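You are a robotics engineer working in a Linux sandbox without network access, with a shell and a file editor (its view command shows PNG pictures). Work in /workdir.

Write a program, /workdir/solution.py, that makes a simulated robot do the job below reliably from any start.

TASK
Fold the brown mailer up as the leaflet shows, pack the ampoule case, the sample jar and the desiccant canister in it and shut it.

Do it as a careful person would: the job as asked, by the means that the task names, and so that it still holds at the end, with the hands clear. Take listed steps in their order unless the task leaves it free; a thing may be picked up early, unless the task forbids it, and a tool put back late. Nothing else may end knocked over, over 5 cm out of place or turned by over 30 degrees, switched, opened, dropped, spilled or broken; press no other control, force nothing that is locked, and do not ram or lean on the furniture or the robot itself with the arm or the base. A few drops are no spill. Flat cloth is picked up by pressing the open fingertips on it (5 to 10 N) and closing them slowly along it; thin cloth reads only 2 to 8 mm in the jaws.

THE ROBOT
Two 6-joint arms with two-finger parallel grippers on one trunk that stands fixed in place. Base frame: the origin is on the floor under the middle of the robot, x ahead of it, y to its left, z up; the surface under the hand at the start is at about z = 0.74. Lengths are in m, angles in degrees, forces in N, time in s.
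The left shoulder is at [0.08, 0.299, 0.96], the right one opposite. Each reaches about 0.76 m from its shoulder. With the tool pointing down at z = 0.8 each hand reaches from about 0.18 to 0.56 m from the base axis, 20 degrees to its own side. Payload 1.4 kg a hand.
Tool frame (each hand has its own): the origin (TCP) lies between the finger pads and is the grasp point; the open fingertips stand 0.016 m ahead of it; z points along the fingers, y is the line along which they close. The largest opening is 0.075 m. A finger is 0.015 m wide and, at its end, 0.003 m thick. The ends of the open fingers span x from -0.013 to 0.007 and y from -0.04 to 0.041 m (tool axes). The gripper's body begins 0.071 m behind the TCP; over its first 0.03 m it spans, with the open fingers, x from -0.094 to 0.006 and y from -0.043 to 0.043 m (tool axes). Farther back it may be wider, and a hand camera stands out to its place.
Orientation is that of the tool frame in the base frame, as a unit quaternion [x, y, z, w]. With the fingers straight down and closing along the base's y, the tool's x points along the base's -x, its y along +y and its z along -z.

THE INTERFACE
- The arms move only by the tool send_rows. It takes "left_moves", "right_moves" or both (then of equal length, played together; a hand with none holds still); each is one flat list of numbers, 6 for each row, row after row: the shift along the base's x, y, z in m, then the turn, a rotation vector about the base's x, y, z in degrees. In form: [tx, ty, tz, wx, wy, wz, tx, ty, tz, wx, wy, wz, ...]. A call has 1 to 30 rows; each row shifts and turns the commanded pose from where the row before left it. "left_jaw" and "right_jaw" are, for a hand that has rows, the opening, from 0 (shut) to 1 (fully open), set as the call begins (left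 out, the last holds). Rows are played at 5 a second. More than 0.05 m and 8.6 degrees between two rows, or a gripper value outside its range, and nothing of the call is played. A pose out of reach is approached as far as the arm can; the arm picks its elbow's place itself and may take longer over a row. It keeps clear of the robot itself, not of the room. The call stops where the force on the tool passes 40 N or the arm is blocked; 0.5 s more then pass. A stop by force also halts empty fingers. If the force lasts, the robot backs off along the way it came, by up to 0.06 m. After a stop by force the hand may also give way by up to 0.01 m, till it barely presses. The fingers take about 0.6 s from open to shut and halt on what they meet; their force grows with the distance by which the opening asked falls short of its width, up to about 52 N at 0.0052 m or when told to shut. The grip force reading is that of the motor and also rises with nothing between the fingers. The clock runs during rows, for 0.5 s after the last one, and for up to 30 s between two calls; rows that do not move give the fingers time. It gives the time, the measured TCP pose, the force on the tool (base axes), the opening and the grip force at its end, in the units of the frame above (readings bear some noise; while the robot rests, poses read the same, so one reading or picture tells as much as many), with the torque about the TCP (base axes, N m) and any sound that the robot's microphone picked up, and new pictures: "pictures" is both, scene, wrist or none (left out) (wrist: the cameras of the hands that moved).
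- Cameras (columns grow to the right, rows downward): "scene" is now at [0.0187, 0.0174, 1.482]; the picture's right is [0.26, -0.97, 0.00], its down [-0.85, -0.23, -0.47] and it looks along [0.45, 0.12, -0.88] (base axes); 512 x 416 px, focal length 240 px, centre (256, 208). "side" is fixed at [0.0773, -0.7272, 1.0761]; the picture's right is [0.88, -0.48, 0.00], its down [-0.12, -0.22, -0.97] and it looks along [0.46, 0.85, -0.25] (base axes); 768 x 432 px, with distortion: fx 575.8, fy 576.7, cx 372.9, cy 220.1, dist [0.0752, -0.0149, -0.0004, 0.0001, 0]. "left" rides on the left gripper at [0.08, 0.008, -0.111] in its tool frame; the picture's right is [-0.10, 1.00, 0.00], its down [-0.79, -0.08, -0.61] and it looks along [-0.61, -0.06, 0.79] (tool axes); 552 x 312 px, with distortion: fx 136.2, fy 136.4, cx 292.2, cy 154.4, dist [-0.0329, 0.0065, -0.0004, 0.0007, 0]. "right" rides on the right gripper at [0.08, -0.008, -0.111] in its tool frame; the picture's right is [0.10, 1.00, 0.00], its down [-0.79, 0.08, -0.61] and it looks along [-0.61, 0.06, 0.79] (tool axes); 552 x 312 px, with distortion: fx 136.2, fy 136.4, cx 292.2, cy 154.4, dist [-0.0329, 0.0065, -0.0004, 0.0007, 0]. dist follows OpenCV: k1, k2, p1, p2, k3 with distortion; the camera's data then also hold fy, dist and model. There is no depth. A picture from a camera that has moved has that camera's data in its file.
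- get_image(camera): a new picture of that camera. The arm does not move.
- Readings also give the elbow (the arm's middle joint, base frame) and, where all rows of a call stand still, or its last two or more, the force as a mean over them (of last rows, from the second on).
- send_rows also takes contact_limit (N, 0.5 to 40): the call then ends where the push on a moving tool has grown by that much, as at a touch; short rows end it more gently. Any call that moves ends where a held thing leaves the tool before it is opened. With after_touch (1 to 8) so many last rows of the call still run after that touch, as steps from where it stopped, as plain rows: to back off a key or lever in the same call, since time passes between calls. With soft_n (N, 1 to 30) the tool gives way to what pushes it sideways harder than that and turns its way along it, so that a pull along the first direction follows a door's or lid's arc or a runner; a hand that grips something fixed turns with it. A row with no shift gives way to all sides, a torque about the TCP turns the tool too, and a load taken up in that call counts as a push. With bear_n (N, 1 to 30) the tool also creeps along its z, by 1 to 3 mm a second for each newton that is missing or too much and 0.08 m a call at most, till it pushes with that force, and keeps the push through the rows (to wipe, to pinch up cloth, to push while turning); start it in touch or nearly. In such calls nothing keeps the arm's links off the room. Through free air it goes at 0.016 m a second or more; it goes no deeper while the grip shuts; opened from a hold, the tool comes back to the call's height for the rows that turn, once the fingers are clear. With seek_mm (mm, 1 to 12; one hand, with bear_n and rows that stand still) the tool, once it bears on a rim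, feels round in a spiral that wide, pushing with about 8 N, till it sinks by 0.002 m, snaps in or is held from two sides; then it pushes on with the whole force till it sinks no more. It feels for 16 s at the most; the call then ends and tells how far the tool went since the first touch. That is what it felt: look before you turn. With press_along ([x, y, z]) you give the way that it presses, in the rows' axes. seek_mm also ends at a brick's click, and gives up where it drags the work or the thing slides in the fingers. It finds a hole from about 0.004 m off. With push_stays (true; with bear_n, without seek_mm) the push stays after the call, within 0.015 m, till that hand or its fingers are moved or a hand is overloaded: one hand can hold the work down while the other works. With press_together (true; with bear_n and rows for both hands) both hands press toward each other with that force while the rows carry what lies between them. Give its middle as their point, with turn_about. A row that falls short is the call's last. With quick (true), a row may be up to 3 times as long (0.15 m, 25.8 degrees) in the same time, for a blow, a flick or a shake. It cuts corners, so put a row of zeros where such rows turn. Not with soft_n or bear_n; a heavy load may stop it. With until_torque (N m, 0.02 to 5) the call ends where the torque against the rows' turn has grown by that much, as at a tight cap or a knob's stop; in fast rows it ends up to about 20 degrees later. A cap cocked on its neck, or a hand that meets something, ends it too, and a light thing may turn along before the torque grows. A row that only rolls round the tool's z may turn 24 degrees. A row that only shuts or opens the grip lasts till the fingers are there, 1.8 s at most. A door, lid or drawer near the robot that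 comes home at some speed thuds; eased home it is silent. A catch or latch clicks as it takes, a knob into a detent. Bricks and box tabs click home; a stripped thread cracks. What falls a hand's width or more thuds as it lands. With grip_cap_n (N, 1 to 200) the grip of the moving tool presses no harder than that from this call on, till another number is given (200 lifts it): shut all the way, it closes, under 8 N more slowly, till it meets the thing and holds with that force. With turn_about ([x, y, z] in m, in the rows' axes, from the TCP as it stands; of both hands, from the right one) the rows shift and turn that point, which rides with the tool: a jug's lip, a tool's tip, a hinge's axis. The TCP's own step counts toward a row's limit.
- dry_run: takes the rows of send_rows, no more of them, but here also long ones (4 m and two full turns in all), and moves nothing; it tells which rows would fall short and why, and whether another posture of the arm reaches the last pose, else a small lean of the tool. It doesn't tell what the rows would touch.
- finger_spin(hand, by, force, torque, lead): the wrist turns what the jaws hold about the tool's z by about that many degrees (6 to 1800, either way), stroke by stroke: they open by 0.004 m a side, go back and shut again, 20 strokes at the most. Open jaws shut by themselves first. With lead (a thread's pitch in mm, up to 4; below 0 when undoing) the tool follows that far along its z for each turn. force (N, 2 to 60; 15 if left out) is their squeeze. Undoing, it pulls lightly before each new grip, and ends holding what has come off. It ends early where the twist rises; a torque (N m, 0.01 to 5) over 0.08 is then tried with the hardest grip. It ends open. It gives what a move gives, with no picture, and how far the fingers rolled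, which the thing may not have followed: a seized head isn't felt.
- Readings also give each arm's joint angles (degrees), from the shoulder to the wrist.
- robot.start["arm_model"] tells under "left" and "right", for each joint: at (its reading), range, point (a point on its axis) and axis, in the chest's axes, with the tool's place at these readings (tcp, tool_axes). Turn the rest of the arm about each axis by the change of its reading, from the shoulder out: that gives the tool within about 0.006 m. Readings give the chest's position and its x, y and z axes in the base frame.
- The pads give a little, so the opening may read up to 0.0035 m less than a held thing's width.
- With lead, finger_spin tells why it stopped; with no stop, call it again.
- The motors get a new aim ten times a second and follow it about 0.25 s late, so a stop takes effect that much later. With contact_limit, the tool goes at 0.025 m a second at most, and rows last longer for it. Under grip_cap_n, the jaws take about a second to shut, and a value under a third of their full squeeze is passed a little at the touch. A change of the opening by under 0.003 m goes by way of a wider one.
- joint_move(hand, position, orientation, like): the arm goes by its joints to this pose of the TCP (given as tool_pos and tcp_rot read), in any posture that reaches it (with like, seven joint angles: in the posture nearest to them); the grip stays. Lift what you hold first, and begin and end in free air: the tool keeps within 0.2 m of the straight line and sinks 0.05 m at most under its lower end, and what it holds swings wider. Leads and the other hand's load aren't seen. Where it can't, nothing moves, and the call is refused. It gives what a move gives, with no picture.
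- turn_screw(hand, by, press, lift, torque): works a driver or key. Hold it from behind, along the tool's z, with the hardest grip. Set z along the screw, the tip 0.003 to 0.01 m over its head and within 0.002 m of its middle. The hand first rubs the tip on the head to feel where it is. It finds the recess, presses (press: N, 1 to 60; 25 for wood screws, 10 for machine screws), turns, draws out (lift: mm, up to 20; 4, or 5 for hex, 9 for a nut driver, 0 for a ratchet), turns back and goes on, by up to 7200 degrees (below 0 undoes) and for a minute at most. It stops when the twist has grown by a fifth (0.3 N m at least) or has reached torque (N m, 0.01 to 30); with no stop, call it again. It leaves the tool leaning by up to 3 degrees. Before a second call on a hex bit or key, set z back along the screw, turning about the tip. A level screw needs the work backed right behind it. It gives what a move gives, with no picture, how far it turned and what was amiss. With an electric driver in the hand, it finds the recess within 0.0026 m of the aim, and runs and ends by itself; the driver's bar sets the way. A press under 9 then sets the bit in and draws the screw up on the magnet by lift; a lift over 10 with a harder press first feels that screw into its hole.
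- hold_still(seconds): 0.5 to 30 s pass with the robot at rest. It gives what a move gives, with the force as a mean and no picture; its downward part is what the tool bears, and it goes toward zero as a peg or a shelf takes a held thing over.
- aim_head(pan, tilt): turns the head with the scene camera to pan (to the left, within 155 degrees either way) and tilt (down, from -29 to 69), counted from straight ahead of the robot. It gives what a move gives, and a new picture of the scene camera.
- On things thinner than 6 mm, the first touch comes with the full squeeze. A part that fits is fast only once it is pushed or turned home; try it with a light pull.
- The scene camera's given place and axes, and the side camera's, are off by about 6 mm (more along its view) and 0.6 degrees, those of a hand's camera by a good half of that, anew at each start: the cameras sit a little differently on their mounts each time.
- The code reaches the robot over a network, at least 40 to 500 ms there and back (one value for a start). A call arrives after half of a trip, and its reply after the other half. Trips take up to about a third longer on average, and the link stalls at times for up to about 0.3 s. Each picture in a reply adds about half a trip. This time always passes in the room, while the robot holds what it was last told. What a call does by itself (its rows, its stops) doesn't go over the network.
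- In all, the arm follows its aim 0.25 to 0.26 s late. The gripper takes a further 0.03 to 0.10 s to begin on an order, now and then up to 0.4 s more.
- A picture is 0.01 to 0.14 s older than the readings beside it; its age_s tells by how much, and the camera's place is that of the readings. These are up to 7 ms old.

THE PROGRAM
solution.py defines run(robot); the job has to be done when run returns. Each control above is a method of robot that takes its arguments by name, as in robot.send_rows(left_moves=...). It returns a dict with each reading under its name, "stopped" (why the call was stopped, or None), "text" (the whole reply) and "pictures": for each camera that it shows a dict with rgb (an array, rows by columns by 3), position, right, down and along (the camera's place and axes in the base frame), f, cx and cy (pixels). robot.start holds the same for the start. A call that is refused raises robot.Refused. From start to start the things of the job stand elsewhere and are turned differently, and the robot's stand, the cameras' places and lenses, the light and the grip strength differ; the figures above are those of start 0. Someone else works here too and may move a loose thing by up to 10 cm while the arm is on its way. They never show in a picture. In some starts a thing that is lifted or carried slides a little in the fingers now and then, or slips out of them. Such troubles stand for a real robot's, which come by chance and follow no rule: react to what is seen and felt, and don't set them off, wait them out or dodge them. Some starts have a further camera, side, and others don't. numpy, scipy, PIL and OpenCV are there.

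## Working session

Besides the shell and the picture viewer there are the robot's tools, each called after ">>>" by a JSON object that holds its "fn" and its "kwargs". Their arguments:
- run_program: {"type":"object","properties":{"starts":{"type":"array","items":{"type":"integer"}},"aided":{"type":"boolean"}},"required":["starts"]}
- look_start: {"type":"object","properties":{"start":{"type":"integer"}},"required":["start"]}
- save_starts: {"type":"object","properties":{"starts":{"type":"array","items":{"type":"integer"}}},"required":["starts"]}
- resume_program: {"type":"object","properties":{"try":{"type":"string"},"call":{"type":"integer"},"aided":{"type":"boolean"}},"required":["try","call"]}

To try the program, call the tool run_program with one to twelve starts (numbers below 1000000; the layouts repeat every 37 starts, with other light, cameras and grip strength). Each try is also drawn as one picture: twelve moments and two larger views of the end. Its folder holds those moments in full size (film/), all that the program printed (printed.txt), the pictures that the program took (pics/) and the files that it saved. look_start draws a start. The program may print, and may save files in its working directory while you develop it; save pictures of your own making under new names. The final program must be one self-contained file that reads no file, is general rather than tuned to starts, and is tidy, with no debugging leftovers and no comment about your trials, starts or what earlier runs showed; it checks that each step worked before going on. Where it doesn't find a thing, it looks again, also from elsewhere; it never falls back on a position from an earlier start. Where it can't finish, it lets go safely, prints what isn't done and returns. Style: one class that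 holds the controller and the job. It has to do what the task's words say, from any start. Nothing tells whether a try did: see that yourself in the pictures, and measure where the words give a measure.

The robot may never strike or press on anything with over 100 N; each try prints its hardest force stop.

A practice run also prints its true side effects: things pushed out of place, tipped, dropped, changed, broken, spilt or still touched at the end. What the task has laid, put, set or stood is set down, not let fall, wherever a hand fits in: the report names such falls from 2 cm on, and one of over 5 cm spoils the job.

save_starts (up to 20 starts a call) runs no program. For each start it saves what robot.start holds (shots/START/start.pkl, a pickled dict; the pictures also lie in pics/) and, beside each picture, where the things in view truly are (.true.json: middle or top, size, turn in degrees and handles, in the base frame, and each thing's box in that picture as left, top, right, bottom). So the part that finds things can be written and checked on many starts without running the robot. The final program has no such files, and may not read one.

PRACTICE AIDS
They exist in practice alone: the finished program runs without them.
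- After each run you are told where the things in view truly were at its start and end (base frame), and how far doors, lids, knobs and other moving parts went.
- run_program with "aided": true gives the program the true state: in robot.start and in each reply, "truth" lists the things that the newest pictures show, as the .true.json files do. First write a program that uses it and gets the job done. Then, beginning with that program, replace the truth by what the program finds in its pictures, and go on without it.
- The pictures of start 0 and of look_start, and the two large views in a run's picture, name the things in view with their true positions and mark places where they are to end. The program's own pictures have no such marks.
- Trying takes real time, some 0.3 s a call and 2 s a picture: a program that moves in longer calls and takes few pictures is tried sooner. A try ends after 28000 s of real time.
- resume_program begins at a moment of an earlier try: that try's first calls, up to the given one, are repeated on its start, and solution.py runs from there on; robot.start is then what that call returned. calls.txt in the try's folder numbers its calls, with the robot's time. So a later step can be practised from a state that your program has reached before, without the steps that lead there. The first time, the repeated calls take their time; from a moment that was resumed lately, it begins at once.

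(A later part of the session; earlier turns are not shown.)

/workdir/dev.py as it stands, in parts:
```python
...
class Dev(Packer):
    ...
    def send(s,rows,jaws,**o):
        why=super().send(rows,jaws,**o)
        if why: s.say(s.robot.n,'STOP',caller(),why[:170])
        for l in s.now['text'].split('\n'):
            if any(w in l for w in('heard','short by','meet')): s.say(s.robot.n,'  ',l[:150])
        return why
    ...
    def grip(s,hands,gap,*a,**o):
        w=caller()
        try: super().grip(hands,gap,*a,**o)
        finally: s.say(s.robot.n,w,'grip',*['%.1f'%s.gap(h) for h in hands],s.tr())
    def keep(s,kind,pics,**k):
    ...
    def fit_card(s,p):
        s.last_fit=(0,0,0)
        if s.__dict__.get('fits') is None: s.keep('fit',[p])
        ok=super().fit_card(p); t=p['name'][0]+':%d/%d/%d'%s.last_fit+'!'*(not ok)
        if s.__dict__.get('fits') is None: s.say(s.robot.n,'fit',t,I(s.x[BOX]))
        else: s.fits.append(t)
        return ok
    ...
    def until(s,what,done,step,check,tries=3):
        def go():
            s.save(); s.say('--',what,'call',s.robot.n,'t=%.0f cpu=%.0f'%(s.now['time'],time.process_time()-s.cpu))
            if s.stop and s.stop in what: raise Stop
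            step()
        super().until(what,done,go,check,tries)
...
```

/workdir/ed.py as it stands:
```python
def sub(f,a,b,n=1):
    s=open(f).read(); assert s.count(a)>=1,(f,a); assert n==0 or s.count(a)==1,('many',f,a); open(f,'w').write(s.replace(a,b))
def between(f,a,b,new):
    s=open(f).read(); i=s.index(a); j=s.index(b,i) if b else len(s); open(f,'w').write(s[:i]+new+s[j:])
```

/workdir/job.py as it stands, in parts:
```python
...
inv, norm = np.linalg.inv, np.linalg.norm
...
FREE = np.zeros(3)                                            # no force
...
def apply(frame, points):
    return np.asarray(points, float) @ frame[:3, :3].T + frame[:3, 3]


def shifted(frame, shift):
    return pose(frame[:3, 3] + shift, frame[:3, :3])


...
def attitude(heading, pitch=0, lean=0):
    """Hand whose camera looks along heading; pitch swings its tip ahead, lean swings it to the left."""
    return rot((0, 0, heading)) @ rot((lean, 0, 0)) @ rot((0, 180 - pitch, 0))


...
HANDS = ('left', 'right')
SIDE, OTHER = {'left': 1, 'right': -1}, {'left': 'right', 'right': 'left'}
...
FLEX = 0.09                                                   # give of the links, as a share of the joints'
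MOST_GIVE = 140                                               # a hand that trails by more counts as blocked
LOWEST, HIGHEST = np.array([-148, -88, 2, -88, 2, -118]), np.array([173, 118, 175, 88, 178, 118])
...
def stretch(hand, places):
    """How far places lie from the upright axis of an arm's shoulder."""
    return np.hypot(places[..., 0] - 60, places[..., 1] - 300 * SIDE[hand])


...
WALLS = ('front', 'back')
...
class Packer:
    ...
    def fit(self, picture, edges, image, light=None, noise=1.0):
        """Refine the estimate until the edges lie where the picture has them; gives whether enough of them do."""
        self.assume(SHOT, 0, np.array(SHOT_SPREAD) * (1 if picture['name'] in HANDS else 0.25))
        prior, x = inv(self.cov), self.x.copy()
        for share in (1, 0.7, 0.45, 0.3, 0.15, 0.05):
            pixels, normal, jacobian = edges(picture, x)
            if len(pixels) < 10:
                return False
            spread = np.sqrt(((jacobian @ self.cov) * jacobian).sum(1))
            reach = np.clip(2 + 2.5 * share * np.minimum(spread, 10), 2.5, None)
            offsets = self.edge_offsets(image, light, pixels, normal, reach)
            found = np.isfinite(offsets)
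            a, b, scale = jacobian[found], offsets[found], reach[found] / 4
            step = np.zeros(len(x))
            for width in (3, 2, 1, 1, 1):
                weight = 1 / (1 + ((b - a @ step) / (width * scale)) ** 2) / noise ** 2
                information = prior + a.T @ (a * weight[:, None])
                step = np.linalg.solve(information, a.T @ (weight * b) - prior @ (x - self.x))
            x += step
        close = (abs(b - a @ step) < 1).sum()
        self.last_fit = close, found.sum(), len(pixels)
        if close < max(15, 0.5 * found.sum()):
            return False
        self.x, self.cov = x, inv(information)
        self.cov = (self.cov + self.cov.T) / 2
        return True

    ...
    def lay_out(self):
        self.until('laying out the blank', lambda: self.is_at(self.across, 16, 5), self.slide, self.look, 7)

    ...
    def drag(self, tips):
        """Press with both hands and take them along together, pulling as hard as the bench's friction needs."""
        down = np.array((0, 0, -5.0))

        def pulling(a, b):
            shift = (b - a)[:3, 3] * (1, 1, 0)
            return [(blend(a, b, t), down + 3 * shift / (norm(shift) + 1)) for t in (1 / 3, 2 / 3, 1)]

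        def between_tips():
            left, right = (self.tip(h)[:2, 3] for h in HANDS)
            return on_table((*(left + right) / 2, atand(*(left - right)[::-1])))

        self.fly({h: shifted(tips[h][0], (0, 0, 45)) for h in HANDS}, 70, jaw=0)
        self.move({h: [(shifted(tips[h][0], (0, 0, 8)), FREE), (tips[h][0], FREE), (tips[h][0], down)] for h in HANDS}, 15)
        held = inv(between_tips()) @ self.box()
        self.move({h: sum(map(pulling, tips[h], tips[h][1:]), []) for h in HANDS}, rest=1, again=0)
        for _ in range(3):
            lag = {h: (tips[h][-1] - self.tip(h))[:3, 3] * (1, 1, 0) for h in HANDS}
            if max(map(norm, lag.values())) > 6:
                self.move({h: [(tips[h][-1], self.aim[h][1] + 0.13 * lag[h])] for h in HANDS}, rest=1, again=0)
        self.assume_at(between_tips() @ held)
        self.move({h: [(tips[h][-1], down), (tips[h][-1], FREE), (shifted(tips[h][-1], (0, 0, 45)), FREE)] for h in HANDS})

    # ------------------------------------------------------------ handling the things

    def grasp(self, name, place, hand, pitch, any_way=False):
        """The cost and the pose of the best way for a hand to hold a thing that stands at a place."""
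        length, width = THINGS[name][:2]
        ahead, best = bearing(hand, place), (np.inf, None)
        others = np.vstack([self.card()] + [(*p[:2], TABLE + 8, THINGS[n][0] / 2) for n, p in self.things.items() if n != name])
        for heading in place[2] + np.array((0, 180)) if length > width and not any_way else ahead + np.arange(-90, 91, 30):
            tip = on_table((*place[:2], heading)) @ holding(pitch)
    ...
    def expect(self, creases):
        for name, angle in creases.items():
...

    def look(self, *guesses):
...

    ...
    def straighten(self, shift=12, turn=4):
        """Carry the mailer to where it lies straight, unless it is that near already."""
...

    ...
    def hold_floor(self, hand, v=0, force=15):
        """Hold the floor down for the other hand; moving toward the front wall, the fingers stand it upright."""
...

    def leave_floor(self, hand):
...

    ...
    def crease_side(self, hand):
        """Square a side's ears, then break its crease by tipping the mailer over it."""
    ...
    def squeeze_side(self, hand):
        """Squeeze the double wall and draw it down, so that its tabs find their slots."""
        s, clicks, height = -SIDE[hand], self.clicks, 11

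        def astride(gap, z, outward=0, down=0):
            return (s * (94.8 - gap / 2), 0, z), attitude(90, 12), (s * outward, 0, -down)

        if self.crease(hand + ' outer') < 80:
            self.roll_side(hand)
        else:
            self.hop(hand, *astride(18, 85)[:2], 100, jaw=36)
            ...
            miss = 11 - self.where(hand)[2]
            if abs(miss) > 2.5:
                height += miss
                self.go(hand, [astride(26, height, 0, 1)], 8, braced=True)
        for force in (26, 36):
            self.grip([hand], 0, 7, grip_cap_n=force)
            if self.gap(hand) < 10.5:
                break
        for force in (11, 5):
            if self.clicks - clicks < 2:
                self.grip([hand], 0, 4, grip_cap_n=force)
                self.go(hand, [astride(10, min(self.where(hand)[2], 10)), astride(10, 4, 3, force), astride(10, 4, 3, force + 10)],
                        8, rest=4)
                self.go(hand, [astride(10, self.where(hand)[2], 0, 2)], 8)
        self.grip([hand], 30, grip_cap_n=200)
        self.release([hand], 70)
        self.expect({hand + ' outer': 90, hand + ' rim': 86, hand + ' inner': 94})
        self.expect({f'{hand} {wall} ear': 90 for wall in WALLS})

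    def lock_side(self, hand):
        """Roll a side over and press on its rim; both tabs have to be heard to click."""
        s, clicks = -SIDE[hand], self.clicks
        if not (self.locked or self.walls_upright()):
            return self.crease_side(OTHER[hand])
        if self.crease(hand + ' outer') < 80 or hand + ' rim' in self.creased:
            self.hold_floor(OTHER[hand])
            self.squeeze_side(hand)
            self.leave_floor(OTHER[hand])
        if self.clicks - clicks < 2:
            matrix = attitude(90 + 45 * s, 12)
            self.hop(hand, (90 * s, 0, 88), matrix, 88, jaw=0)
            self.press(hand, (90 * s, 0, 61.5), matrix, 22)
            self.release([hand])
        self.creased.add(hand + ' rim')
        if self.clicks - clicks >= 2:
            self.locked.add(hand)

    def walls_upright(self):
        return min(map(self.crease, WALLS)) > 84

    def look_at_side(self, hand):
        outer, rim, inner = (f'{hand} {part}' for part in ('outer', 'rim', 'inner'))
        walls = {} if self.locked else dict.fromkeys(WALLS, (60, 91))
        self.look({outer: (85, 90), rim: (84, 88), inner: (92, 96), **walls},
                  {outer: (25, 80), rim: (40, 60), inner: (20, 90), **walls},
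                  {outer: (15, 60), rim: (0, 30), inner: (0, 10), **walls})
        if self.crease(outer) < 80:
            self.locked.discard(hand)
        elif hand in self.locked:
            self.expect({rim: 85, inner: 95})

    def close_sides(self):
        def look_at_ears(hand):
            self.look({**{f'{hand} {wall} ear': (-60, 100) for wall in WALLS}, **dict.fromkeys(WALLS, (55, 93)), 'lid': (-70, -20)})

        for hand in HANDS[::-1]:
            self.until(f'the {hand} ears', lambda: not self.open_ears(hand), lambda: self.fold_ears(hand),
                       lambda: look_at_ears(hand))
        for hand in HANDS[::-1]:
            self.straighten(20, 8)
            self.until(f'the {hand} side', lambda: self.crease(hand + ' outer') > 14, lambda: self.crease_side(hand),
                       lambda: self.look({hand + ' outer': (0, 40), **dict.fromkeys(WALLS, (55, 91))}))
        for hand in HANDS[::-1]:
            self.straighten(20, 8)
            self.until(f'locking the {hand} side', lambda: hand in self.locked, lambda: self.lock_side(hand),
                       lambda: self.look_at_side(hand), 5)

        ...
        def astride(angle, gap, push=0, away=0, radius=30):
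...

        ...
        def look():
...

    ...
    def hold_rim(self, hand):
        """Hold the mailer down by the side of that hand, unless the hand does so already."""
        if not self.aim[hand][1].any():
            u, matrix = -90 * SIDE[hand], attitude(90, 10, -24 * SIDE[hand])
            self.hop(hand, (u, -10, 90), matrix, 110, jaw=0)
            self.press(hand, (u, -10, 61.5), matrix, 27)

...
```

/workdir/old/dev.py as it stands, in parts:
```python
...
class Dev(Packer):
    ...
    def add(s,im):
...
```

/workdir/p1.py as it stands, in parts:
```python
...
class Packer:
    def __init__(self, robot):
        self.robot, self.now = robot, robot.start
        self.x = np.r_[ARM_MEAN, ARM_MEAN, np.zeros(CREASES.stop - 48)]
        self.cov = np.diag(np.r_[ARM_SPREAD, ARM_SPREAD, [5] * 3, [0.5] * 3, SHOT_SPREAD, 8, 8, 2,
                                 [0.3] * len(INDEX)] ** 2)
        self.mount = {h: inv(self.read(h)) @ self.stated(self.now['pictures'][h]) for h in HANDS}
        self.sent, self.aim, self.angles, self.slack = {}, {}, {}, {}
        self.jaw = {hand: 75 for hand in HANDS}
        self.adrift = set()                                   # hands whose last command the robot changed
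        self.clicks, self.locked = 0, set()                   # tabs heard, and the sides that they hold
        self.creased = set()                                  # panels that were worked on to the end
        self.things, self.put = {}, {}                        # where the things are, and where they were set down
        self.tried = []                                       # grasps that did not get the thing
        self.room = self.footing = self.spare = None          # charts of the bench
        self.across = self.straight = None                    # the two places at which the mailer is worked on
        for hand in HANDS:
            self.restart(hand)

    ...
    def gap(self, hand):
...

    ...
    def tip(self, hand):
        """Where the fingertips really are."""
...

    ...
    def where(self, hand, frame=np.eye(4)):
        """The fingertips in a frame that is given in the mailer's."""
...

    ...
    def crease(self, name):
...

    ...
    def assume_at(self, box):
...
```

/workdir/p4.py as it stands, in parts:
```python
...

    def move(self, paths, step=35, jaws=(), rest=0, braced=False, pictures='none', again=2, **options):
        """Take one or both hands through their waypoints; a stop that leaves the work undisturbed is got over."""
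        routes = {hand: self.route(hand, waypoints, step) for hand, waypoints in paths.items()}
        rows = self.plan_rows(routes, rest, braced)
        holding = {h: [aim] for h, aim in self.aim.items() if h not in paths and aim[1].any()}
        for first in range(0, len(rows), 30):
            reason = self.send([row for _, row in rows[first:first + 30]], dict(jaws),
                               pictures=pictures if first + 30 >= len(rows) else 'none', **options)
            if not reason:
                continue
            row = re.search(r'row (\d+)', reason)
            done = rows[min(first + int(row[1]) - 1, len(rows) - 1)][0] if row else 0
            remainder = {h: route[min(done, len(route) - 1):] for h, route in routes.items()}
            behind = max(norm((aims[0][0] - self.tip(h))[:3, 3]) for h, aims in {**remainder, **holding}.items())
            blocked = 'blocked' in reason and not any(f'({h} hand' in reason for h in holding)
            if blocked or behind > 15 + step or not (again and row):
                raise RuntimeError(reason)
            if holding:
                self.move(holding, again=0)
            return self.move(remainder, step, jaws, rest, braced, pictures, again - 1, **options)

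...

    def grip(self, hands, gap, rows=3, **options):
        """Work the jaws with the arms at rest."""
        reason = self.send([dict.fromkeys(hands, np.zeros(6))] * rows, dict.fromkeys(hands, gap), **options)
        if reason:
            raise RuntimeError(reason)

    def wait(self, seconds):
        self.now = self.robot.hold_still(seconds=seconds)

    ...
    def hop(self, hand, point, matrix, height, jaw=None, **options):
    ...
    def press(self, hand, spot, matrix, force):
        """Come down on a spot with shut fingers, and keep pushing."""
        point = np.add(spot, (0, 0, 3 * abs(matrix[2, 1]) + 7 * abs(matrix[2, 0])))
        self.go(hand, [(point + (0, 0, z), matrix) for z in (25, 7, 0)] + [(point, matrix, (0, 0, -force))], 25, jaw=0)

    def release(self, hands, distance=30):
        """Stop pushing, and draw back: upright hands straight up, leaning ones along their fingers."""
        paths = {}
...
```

```bash
cd /workdir
mkdir -p old/p078; cp p?.py dev.py old/p078/; cat > e8.py <<'E'
from ed import *
sub('p2.py',"""        close = (abs(b - a @ step) < 1).sum()
        self.last_fit = close, found.sum(), len(pixels)
        if close < max(15, 0.5 * found.sum()):
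""","""        if (abs(b - a @ step) < 1).sum() < max(15, 0.5 * found.sum()):
""")
sub('dev.py',"        s.last_fit=(0,0,0)\n","")
sub('dev.py',"t=p['name'][0]+':%d/%d/%d'%s.last_fit+'!'*(not ok)","t=p['name'][0]+'!'*(not ok)")
sub('dev.py',"*['%.1f'%s.gap(h) for h in hands]","*['%.1f/%.0fN'%(s.gap(h),s.now[h+'_finger_force']) for h in hands]")
sub('p1.py',"# tabs heard, and the sides that they hold","# tabs heard on the side in work; sides locked")
sub('p4.py',"""        holding = {h: [aim] for h, aim in self.aim.items() if h not in paths and aim[1].any()}
        for first""","""        holding = self.holding_down(paths)
        for first""")
sub('p4.py',"""    def move(self, paths,""",'''    def holding_down(self, busy):
        """The waypoint at which a hand that is not busy goes on pushing."""
        return {hand: [aim] for hand, aim in self.aim.items() if hand not in busy and aim[1].any()}

    def move(self, paths,''')
between('p4.py',"    def grip(self, hands, gap","    def wait(self",'''    def grip(self, hands, gap, rows=3, again=True, **options):
        """Work the jaws with the arms at rest; a jolt to the hand that holds down is got over."""
        holding = self.holding_down(hands)
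        reason = self.send([dict.fromkeys(hands, np.zeros(6))] * rows, dict.fromkeys(hands, gap), **options)
        if reason and again and any(f'({h} hand' in reason for h in holding):
            self.move(holding, again=0)
            self.grip(hands, gap, rows, False, **options)
        elif reason:
            raise RuntimeError(reason)

''')
sub('p4.py',"""(0, 0, -force))], 25, jaw=0)
""","""(0, 0, -force))], 25, jaw=0)
        if norm(self.where(hand) - point) > 25:
            raise RuntimeError(f'the {hand} hand slipped off what it should press')
""")
between('p5.py',"        self.move({h: sum(map(pulling","    # ------------------------------------------------------------ handling",'''        paths = {h: sum(map(pulling, tips[h], tips[h][1:]), []) for h in HANDS}
        for first in range(0, len(paths['left']), 15):
            self.move({h: paths[h][first:first + 15] for h in HANDS}, rest=1, again=0)
            if max(norm(lag(h)) for h in HANDS) > 30:
                break
        for _ in range(3):
            if 6 < max(norm(lag(h)) for h in HANDS) < 30:
                self.move({h: [(self.aim[h][0], self.aim[h][1] + 0.13 * lag(h))] for h in HANDS}, rest=1, again=0)
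        self.assume_at(between_tips() @ held)
        self.move({h: [(self.tip(h), down), (self.tip(h), FREE), (shifted(self.tip(h), (0, 0, 45)), FREE)] for h in HANDS})

''')
sub('p5.py',"""        def between_tips():""","""        def lag(hand):
            return (self.aim[hand][0] - self.tip(hand))[:3, 3] * (1, 1, 0)

        def between_tips():""")
sub('p5.py',"self.slide, self.look, 7)","self.slide, self.look, 10)")
sub('p6.py',"""        for hand in HANDS:
            for u, heading, pitch in""","""        for hand in sorted(HANDS, key=lambda h: stretch(h, apply(box, (0, -54, 0)))):
            for u, heading, pitch in""")
sub('p6.py',"s, clicks, height = -SIDE[hand], self.clicks, 11","s, height = -SIDE[hand], 11")
between('p6.py',"        for force in (11, 5):","        self.grip([hand], 30, grip_cap_n=200)\n        self.release([hand], 70)",'''        thickness = self.gap(hand) + PAD_GIVE * self.now[hand + '_finger_force']
        for bite in (1.3, 0.7):                               # so lightly that the fingers slide down
            if self.clicks < 2:
                self.grip([hand], thickness - bite, 4, grip_cap_n=200)
                start = astride(10, min(self.where(hand)[2], 10))
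                self.go(hand, [start, astride(10, 4, 3, 10), astride(10, 4, 3, 21)], 8, rest=4)
                self.go(hand, [astride(10, self.where(hand)[2], 0, 2)], 8)
''')
sub('p6.py',"        self.grip([hand], 30, grip_cap_n=200)\n        self.release([hand], 70)","        self.grip([hand], 30, grip_cap_n=200)\n        self.release([hand], 70)")
sub('p0.py',"MOST_GIVE = 140 ","PAD_GIVE = 0.03                                               # mm by which the jaws read less for each N of grip\nMOST_GIVE = 140 ")
between('p6.py',"    def lock_side(self, hand):","    def close_sides(self):",'''    def lock_side(self, hand):
        """Roll a side over, and press on its rim until both tabs are heard to click."""
        s = -SIDE[hand]
        if not self.locked and min(map(self.crease, WALLS)) < 84:
            return self.crease_side(OTHER[hand])
        if self.crease(hand + ' outer') < 80 or hand + ' rim' in self.creased:
            self.hold_floor(OTHER[hand])
            self.squeeze_side(hand)
            self.leave_floor(OTHER[hand])
        if self.clicks < 2:
            matrix = attitude(90 + 45 * s, 12)
            self.hop(hand, (90 * s, 0, 88), matrix, 88, jaw=0)
            self.creased.add(hand + ' rim')
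            self.press(hand, (90 * s, 0, 61.5), matrix, 22)
            self.release([hand])

    def look_at_side(self, hand):
        outer, rim, inner = (f'{hand} {part}' for part in ('outer', 'rim', 'inner'))
        walls = {} if self.locked or self.clicks else dict.fromkeys(WALLS, (60, 91))
        shapes = [{outer: (85, 90), rim: (84, 88), inner: (92, 96), **walls},
                  {outer: (25, 80), rim: (40, 60), inner: (20, 90), **walls},
                  {outer: (15, 60), rim: (0, 30), inner: (0, 10), **walls}]
        self.look(*shapes[:1 if self.clicks >= 2 else 3])
        if self.clicks >= 2:
            self.locked.add(hand)
            self.expect({rim: 85, inner: 95})
        elif self.crease(outer) < 80:
            self.clicks = 0

''')
sub('p6.py',"""            self.straighten(20, 8)
            self.until(f'locking""","""            self.straighten(20, 8)
            self.clicks = 0
            self.until(f'locking""")
sub('p6.py',"u, matrix = -90 * SIDE[hand], attitude(90, 10, -24","u, matrix = -89 * SIDE[hand], attitude(90, 10, -24")
E
python e8.py && sh mk.sh && python -c "import job"; awk 'length>125{print FILENAME": "FNR": "length}' p?.py | wc -l;  awk 'length>120{print FILENAME": "FNR": "length}' p?.py | wc -l; awk 'length>125{print FILENAME":"FNR": "$0}' p?.py; python -m pyflakes job.py 2>&1 | head
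```

```text
16
46
p3.py:23:             out = np.maximum(along - length / 2, across - width / 2) if length > width else np.hypot(along, across) - width / 2
p3.py:52:         seen, green = np.isfinite(tones[..., 0]), (abs(tones[..., 0]) < 0.09) & (abs(tones[..., 1]) < 0.11) & (tones[..., 2] > -0.7)
p4.py:62:         for hand, shift, turn in re.findall(r'(left|right) hand out of reach.*?short by ([\d.]+) m and ([\d.]+)', self.now['text']):
p5.py:40:                 self.fly({h: pose((x, y * SIDE[h], TABLE + 200), attitude(heading * SIDE[h])) for h in HANDS}, 200, pictures='both')
p5.py:90:         self.across = min(np.array(list(itertools.product(range(360, 446, 12), range(-40, 181, 20), range(156, 189, 8)))), key=across)
p5.py:91:         self.straight = min(np.array([(x, y, -90) for x in range(410, 451, 6) for y in range(-35, 111, 15) if x + y / 2 > 420]),
p5.py:172:         others = np.vstack([self.card()] + [(*p[:2], TABLE + 8, THINGS[n][0] / 2) for n, p in self.things.items() if n != name])
p5.py:224:         self.move({hand: [(shifted(tip, (0, 0, height)), FREE), (shifted(hovering(tip), (0, 0, height - 40)), FREE)]}, 25, pictures='both')
p5.py:229:         return (self.charted(self.spare, [place])[0] > THINGS[name][0] / 2 + 6 and min(stretch(h, place) for h in HANDS) < 610
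p6.py:180:             self.go(hand, [((140 * s, 112, 24), matrix), ((116 * s, 112, 18), matrix), ((118 * s, 85, 20), matrix, (0, -1, 0)),
p6.py:254:                 self.go(hand, [self.straddle(hand, 88, 4, 2, 38, gap + 6 * (gap < 50), 32, 1.5)[0]], 15, jaw=gap, braced=True)
p6.py:256:             self.go(hand, [self.straddle(hand, 90, rim, 12, lean, 56.5, reach, hug=hug)[0] for rim, lean, reach, hug in stages],
p6.py:335:             self.look({**{f'{hand} {wall} ear': (-60, 100) for wall in WALLS}, **dict.fromkeys(WALLS, (55, 93)), 'lid': (-70, -20)})
p6.py:354:         return self.frame(name, {name: angle}) @ pose((s * (82 + out), 176.2, 1.5), np.array([[0, 0, -s], [-1, 0, 0], [0, s, 0]]))
p6.py:362:             return self.wing_grasp(hand, found[hand], out)[:3, 3] - 3 * inward, self.wing_grasp(hand, max(found[hand], 24))[:3, :3]
p6.py:429:             return self.behind('tuck', angle, (58, 238), attitude(90, 20, np.interp(angle, (-10, 70), (75, 35))), push, 'lid')
python3.13: No module named pyflakes
```

```bash
cd /workdir && ls && cat solution.py && cat mk.sh && wc -l p?.py && awk 'length>120{print FILENAME":"FNR": "$0}' p?.py
```

```text
__pycache__
box.py
cal.pkl
cnt.py
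col.py
core.py
dev.py
e1.py
e2.py
e3.py
e4.py
e5.py
e6.py
e7.py
e8.py
ears.py
ed.py
exp.py
expA.py
fit0.py
geo.py
id1.py
id2.py
id3.py
job.py
kin.py
lab.py
lg.sh
mk.sh
mock.py
mont.py
mont2.py
old
out.txt
p0.py
p1.py
p2.py
p3.py
p4.py
p5.py
p6.py
pics
plot.py
runs
s1.pkl
s2.pkl
s3.pkl
s4.pkl
shots
solution.py
st
start0
steps.py
t1.py
t10.py
t11.py
t12.py
t13.py
t14.py
t15.py
t16.py
t17.py
t18.py
t19.py
t2.py
t20.py
t21.py
t22.py
t23.py
t24.py
t25.py
t26.py
t27.py
t28.py
t29.py
t3.py
t30.py
t31.py
t32.py
t33.py
t34.py
t35.py
t36.py
t4.py
t5.py
t6.py
t7.py
t8.py
t9.py
tr.py
v
import os,sys; os.environ['OMP_NUM_THREADS']=os.environ['OPENBLAS_NUM_THREADS']='1'; sys.path.insert(0,'/workdir')
import traceback,pickle
import dev,exp
def run(robot):
    cls,state=exp.Exp,None
    if robot.start['time']>1:
        def far(c):
            l=pickle.load(open('/workdir/'+c[0],'rb'))['last']
            return abs(l['time']-robot.start['time'])/100+sum(abs(a-b)*20 for h in dev.HANDS for a,b in zip(l[h+'_tool_pos'],robot.start[h+'_tool_pos']))
        state,cls=min(exp.RESUME,key=far); state='/workdir/'+state
    P=cls(robot,state)
    try: P.work()
    except dev.Stop: pass
    except Exception: P.say(traceback.format_exc()[-900:])
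    P.done()
cd /workdir; cat p0.py p1.py p2.py p3.py p4.py p5.py p6.py > job.py
   307 p0.py
   286 p1.py
   108 p2.py
    80 p3.py
   266 p4.py
   280 p5.py
   570 p6.py
  1897 total
p0.py:121: SHUT = np.array([(x, s * np.interp(-z, -FINGER[:, 0], FINGER[:, 1]), z - 16) for z in range(16, -45, -2) for s in (1, -1)
p0.py:150:     rise = atand(h, r) + np.degrees(np.arccos(np.clip((UPPER ** 2 + span ** 2 - FORE ** 2) / (2 * UPPER * span), -1, 1)))
p0.py:165:     parts = chain((-44, 0, -112, 35), (-44, 0, -200, 35), 4) + chain((0, 0, -125, 10), (60, 8 * SIDE[hand], -122, 10), 4)
p0.py:211:               'front': ('floor', (0, -54), (-1, 0), both([(0, -101.5), (7, -104.4), (10, -111.3), (90, -111.3), (90, -54)])),
p1.py:32: ARM_SPREAD = [0.4, 0.5, 0.5, 2, 1.6, 1.6] + [10, 3, 3, 0.4, 0.4, 0.4] + [1, 1, 1, 0.3, 0.3, 1] + [2.5, 2.5, 5] + [0.25] * 3
p1.py:63:     return np.nan_to_num((2 * card - 1) * np.maximum(ramp(light, -1.0, -0.6), ramp(card, 0.7, 1) * ramp(light, -1.6, -1.3))
p1.py:274:             found = [self.scan(views, {**near, **{INDEX[name]: guess[name] for name in guess}}) for guess in guesses or [{}]]
p3.py:14:         ground = np.maximum((abs(red) < 0.1) & (abs(yellow) < 0.13), (red > 0.17) & (yellow > 0.08)) * (1 - colour).clip(0)
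p3.py:23:             out = np.maximum(along - length / 2, across - width / 2) if length > width else np.hypot(along, across) - width / 2
p3.py:41:         """Look for a thing all over the bench or near a place, and note where it is if the score beats the given one."""
p3.py:52:         seen, green = np.isfinite(tones[..., 0]), (abs(tones[..., 0]) < 0.09) & (abs(tones[..., 1]) < 0.11) & (tones[..., 2] > -0.7)
p4.py:28:             count = int(max(norm(b[:3, 3] - a[:3, 3]) / step, norm(rotvec(b @ inv(a))) / 6.5, norm(push - pull) / 5) + 0.99)
p4.py:62:         for hand, shift, turn in re.findall(r'(left|right) hand out of reach.*?short by ([\d.]+) m and ([\d.]+)', self.now['text']):
p4.py:104:         """Push from waypoint to waypoint, each shifted by a share of what the fingertips lacked; gives the last shift."""
p4.py:189:                                              orientation=self.now[hand + '_tcp_rot'], like=self.now[hand + '_joint angles'])
p4.py:243:         """A waypoint with the shut fingers at a spot of a panel's outside, when its crease, or another, is at that angle."""
p5.py:21:             self.fly({h: pose((x, y + aside * SIDE[h], TABLE + height), attitude(-heading * SIDE[h], pitch, -lean * SIDE[h]))
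p5.py:40:                 self.fly({h: pose((x, y * SIDE[h], TABLE + 200), attitude(heading * SIDE[h])) for h in HANDS}, 200, pictures='both')
p5.py:90:         self.across = min(np.array(list(itertools.product(range(360, 446, 12), range(-40, 181, 20), range(156, 189, 8)))), key=across)
p5.py:91:         self.straight = min(np.array([(x, y, -90) for x in range(410, 451, 6) for y in range(-35, 111, 15) if x + y / 2 > 420]),
p5.py:116:             if self.charted(self.footing, [point])[0] > 30 and self.reaches(hand, tip, 25) and self.reaches(hand, poses[1]):
p5.py:153:         self.move({h: [(shifted(tips[h][0], (0, 0, 8)), FREE), (tips[h][0], FREE), (tips[h][0], down)] for h in HANDS}, 15)
p5.py:164:         self.move({h: [(self.tip(h), down), (self.tip(h), FREE), (shifted(self.tip(h), (0, 0, 45)), FREE)] for h in HANDS})
p5.py:172:         others = np.vstack([self.card()] + [(*p[:2], TABLE + 8, THINGS[n][0] / 2) for n, p in self.things.items() if n != name])
p5.py:173:         for heading in place[2] + np.array((0, 180)) if length > width and not any_way else ahead + np.arange(-90, 91, 30):
p5.py:224:         self.move({hand: [(shifted(tip, (0, 0, height)), FREE), (shifted(hovering(tip), (0, 0, height - 40)), FREE)]}, 25, pictures='both')
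p5.py:229:         return (self.charted(self.spare, [place])[0] > THINGS[name][0] / 2 + 6 and min(stretch(h, place) for h in HANDS) < 610
p6.py:20:                 self.go('right', [around(hinge, angle * t, r, upright, grip=grip) for t, r, grip in down] + [edge(12, 25)],
p6.py:60:         self.go(hand, [self.behind(wall, a, spot, matrix, max(a - 85, 0) / 12) for a in (130, 110, 90, 72)], braced=True)
p6.py:76:         """Crease the lid, so that a finger gets in under it; lift the back wall by it, and then fold that from behind."""
p6.py:82:             self.go('right', [on_line(168, 18, 55)] + [around(back, a, 106, leaning(55), 0, 2) for a in (22, 35, 50, 62, 72)]
p6.py:111:                    lambda: look_at('back', {'lid': (-5, 45)}, {'lid': (-70, 45), 'tuck': (-15, 20), 'front': (70, 100)}))
p6.py:123:                 options.append(((good + [False]).index(False), SIDE[hand] * box[1, 1] < 0.5, -len(options), hand, grasp))
p6.py:180:             self.go(hand, [((140 * s, 112, 24), matrix), ((116 * s, 112, 18), matrix), ((118 * s, 85, 20), matrix, (0, -1, 0)),
p6.py:230:                 self.go(hand, [way(about(np.array([93.3 * s, 0, 1.5]), (0, s * a, 0)) @ grasp, (0, 0, -1.5)) for a in tilts],
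p6.py:254:                 self.go(hand, [self.straddle(hand, 88, 4, 2, 38, gap + 6 * (gap < 50), 32, 1.5)[0]], 15, jaw=gap, braced=True)
p6.py:256:             self.go(hand, [self.straddle(hand, 90, rim, 12, lean, 56.5, reach, hug=hug)[0] for rim, lean, reach, hug in stages],
p6.py:335:             self.look({**{f'{hand} {wall} ear': (-60, 100) for wall in WALLS}, **dict.fromkeys(WALLS, (55, 93)), 'lid': (-70, -20)})
p6.py:354:         return self.frame(name, {name: angle}) @ pose((s * (82 + out), 176.2, 1.5), np.array([[0, 0, -s], [-1, 0, 0], [0, s, 0]]))
p6.py:362:             return self.wing_grasp(hand, found[hand], out)[:3, 3] - 3 * inward, self.wing_grasp(hand, max(found[hand], 24))[:3, :3]
p6.py:371:             self.both(lambda h: [way(self.wing_grasp(h, a)) for a in np.linspace(*(left if h == 'left' else right), 5)[1:]],
p6.py:414:         self.until('creasing the wings', lambda: min(self.crease(h + ' wing') for h in HANDS) > 35, self.crease_wings, look)
p6.py:429:             return self.behind('tuck', angle, (58, 238), attitude(90, 20, np.interp(angle, (-10, 70), (75, 35))), push, 'lid')
p6.py:436:         self.go('right', [behind(a, np.interp(a, (angle, 40, 88), (0.5, 1.5, 2))) for a in np.linspace(angle, 88, 8)], 18,
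p6.py:482:         offset = self.follow('right', [on_tuck(lid, tuck, lean, 58, (100, torque)) for lid, tuck, lean, torque in folding],
p6.py:537:         self.until('shutting the lid', lambda: tucked() and self.crease('lid') + self.crease('back') > 174, step, check, 8)
```

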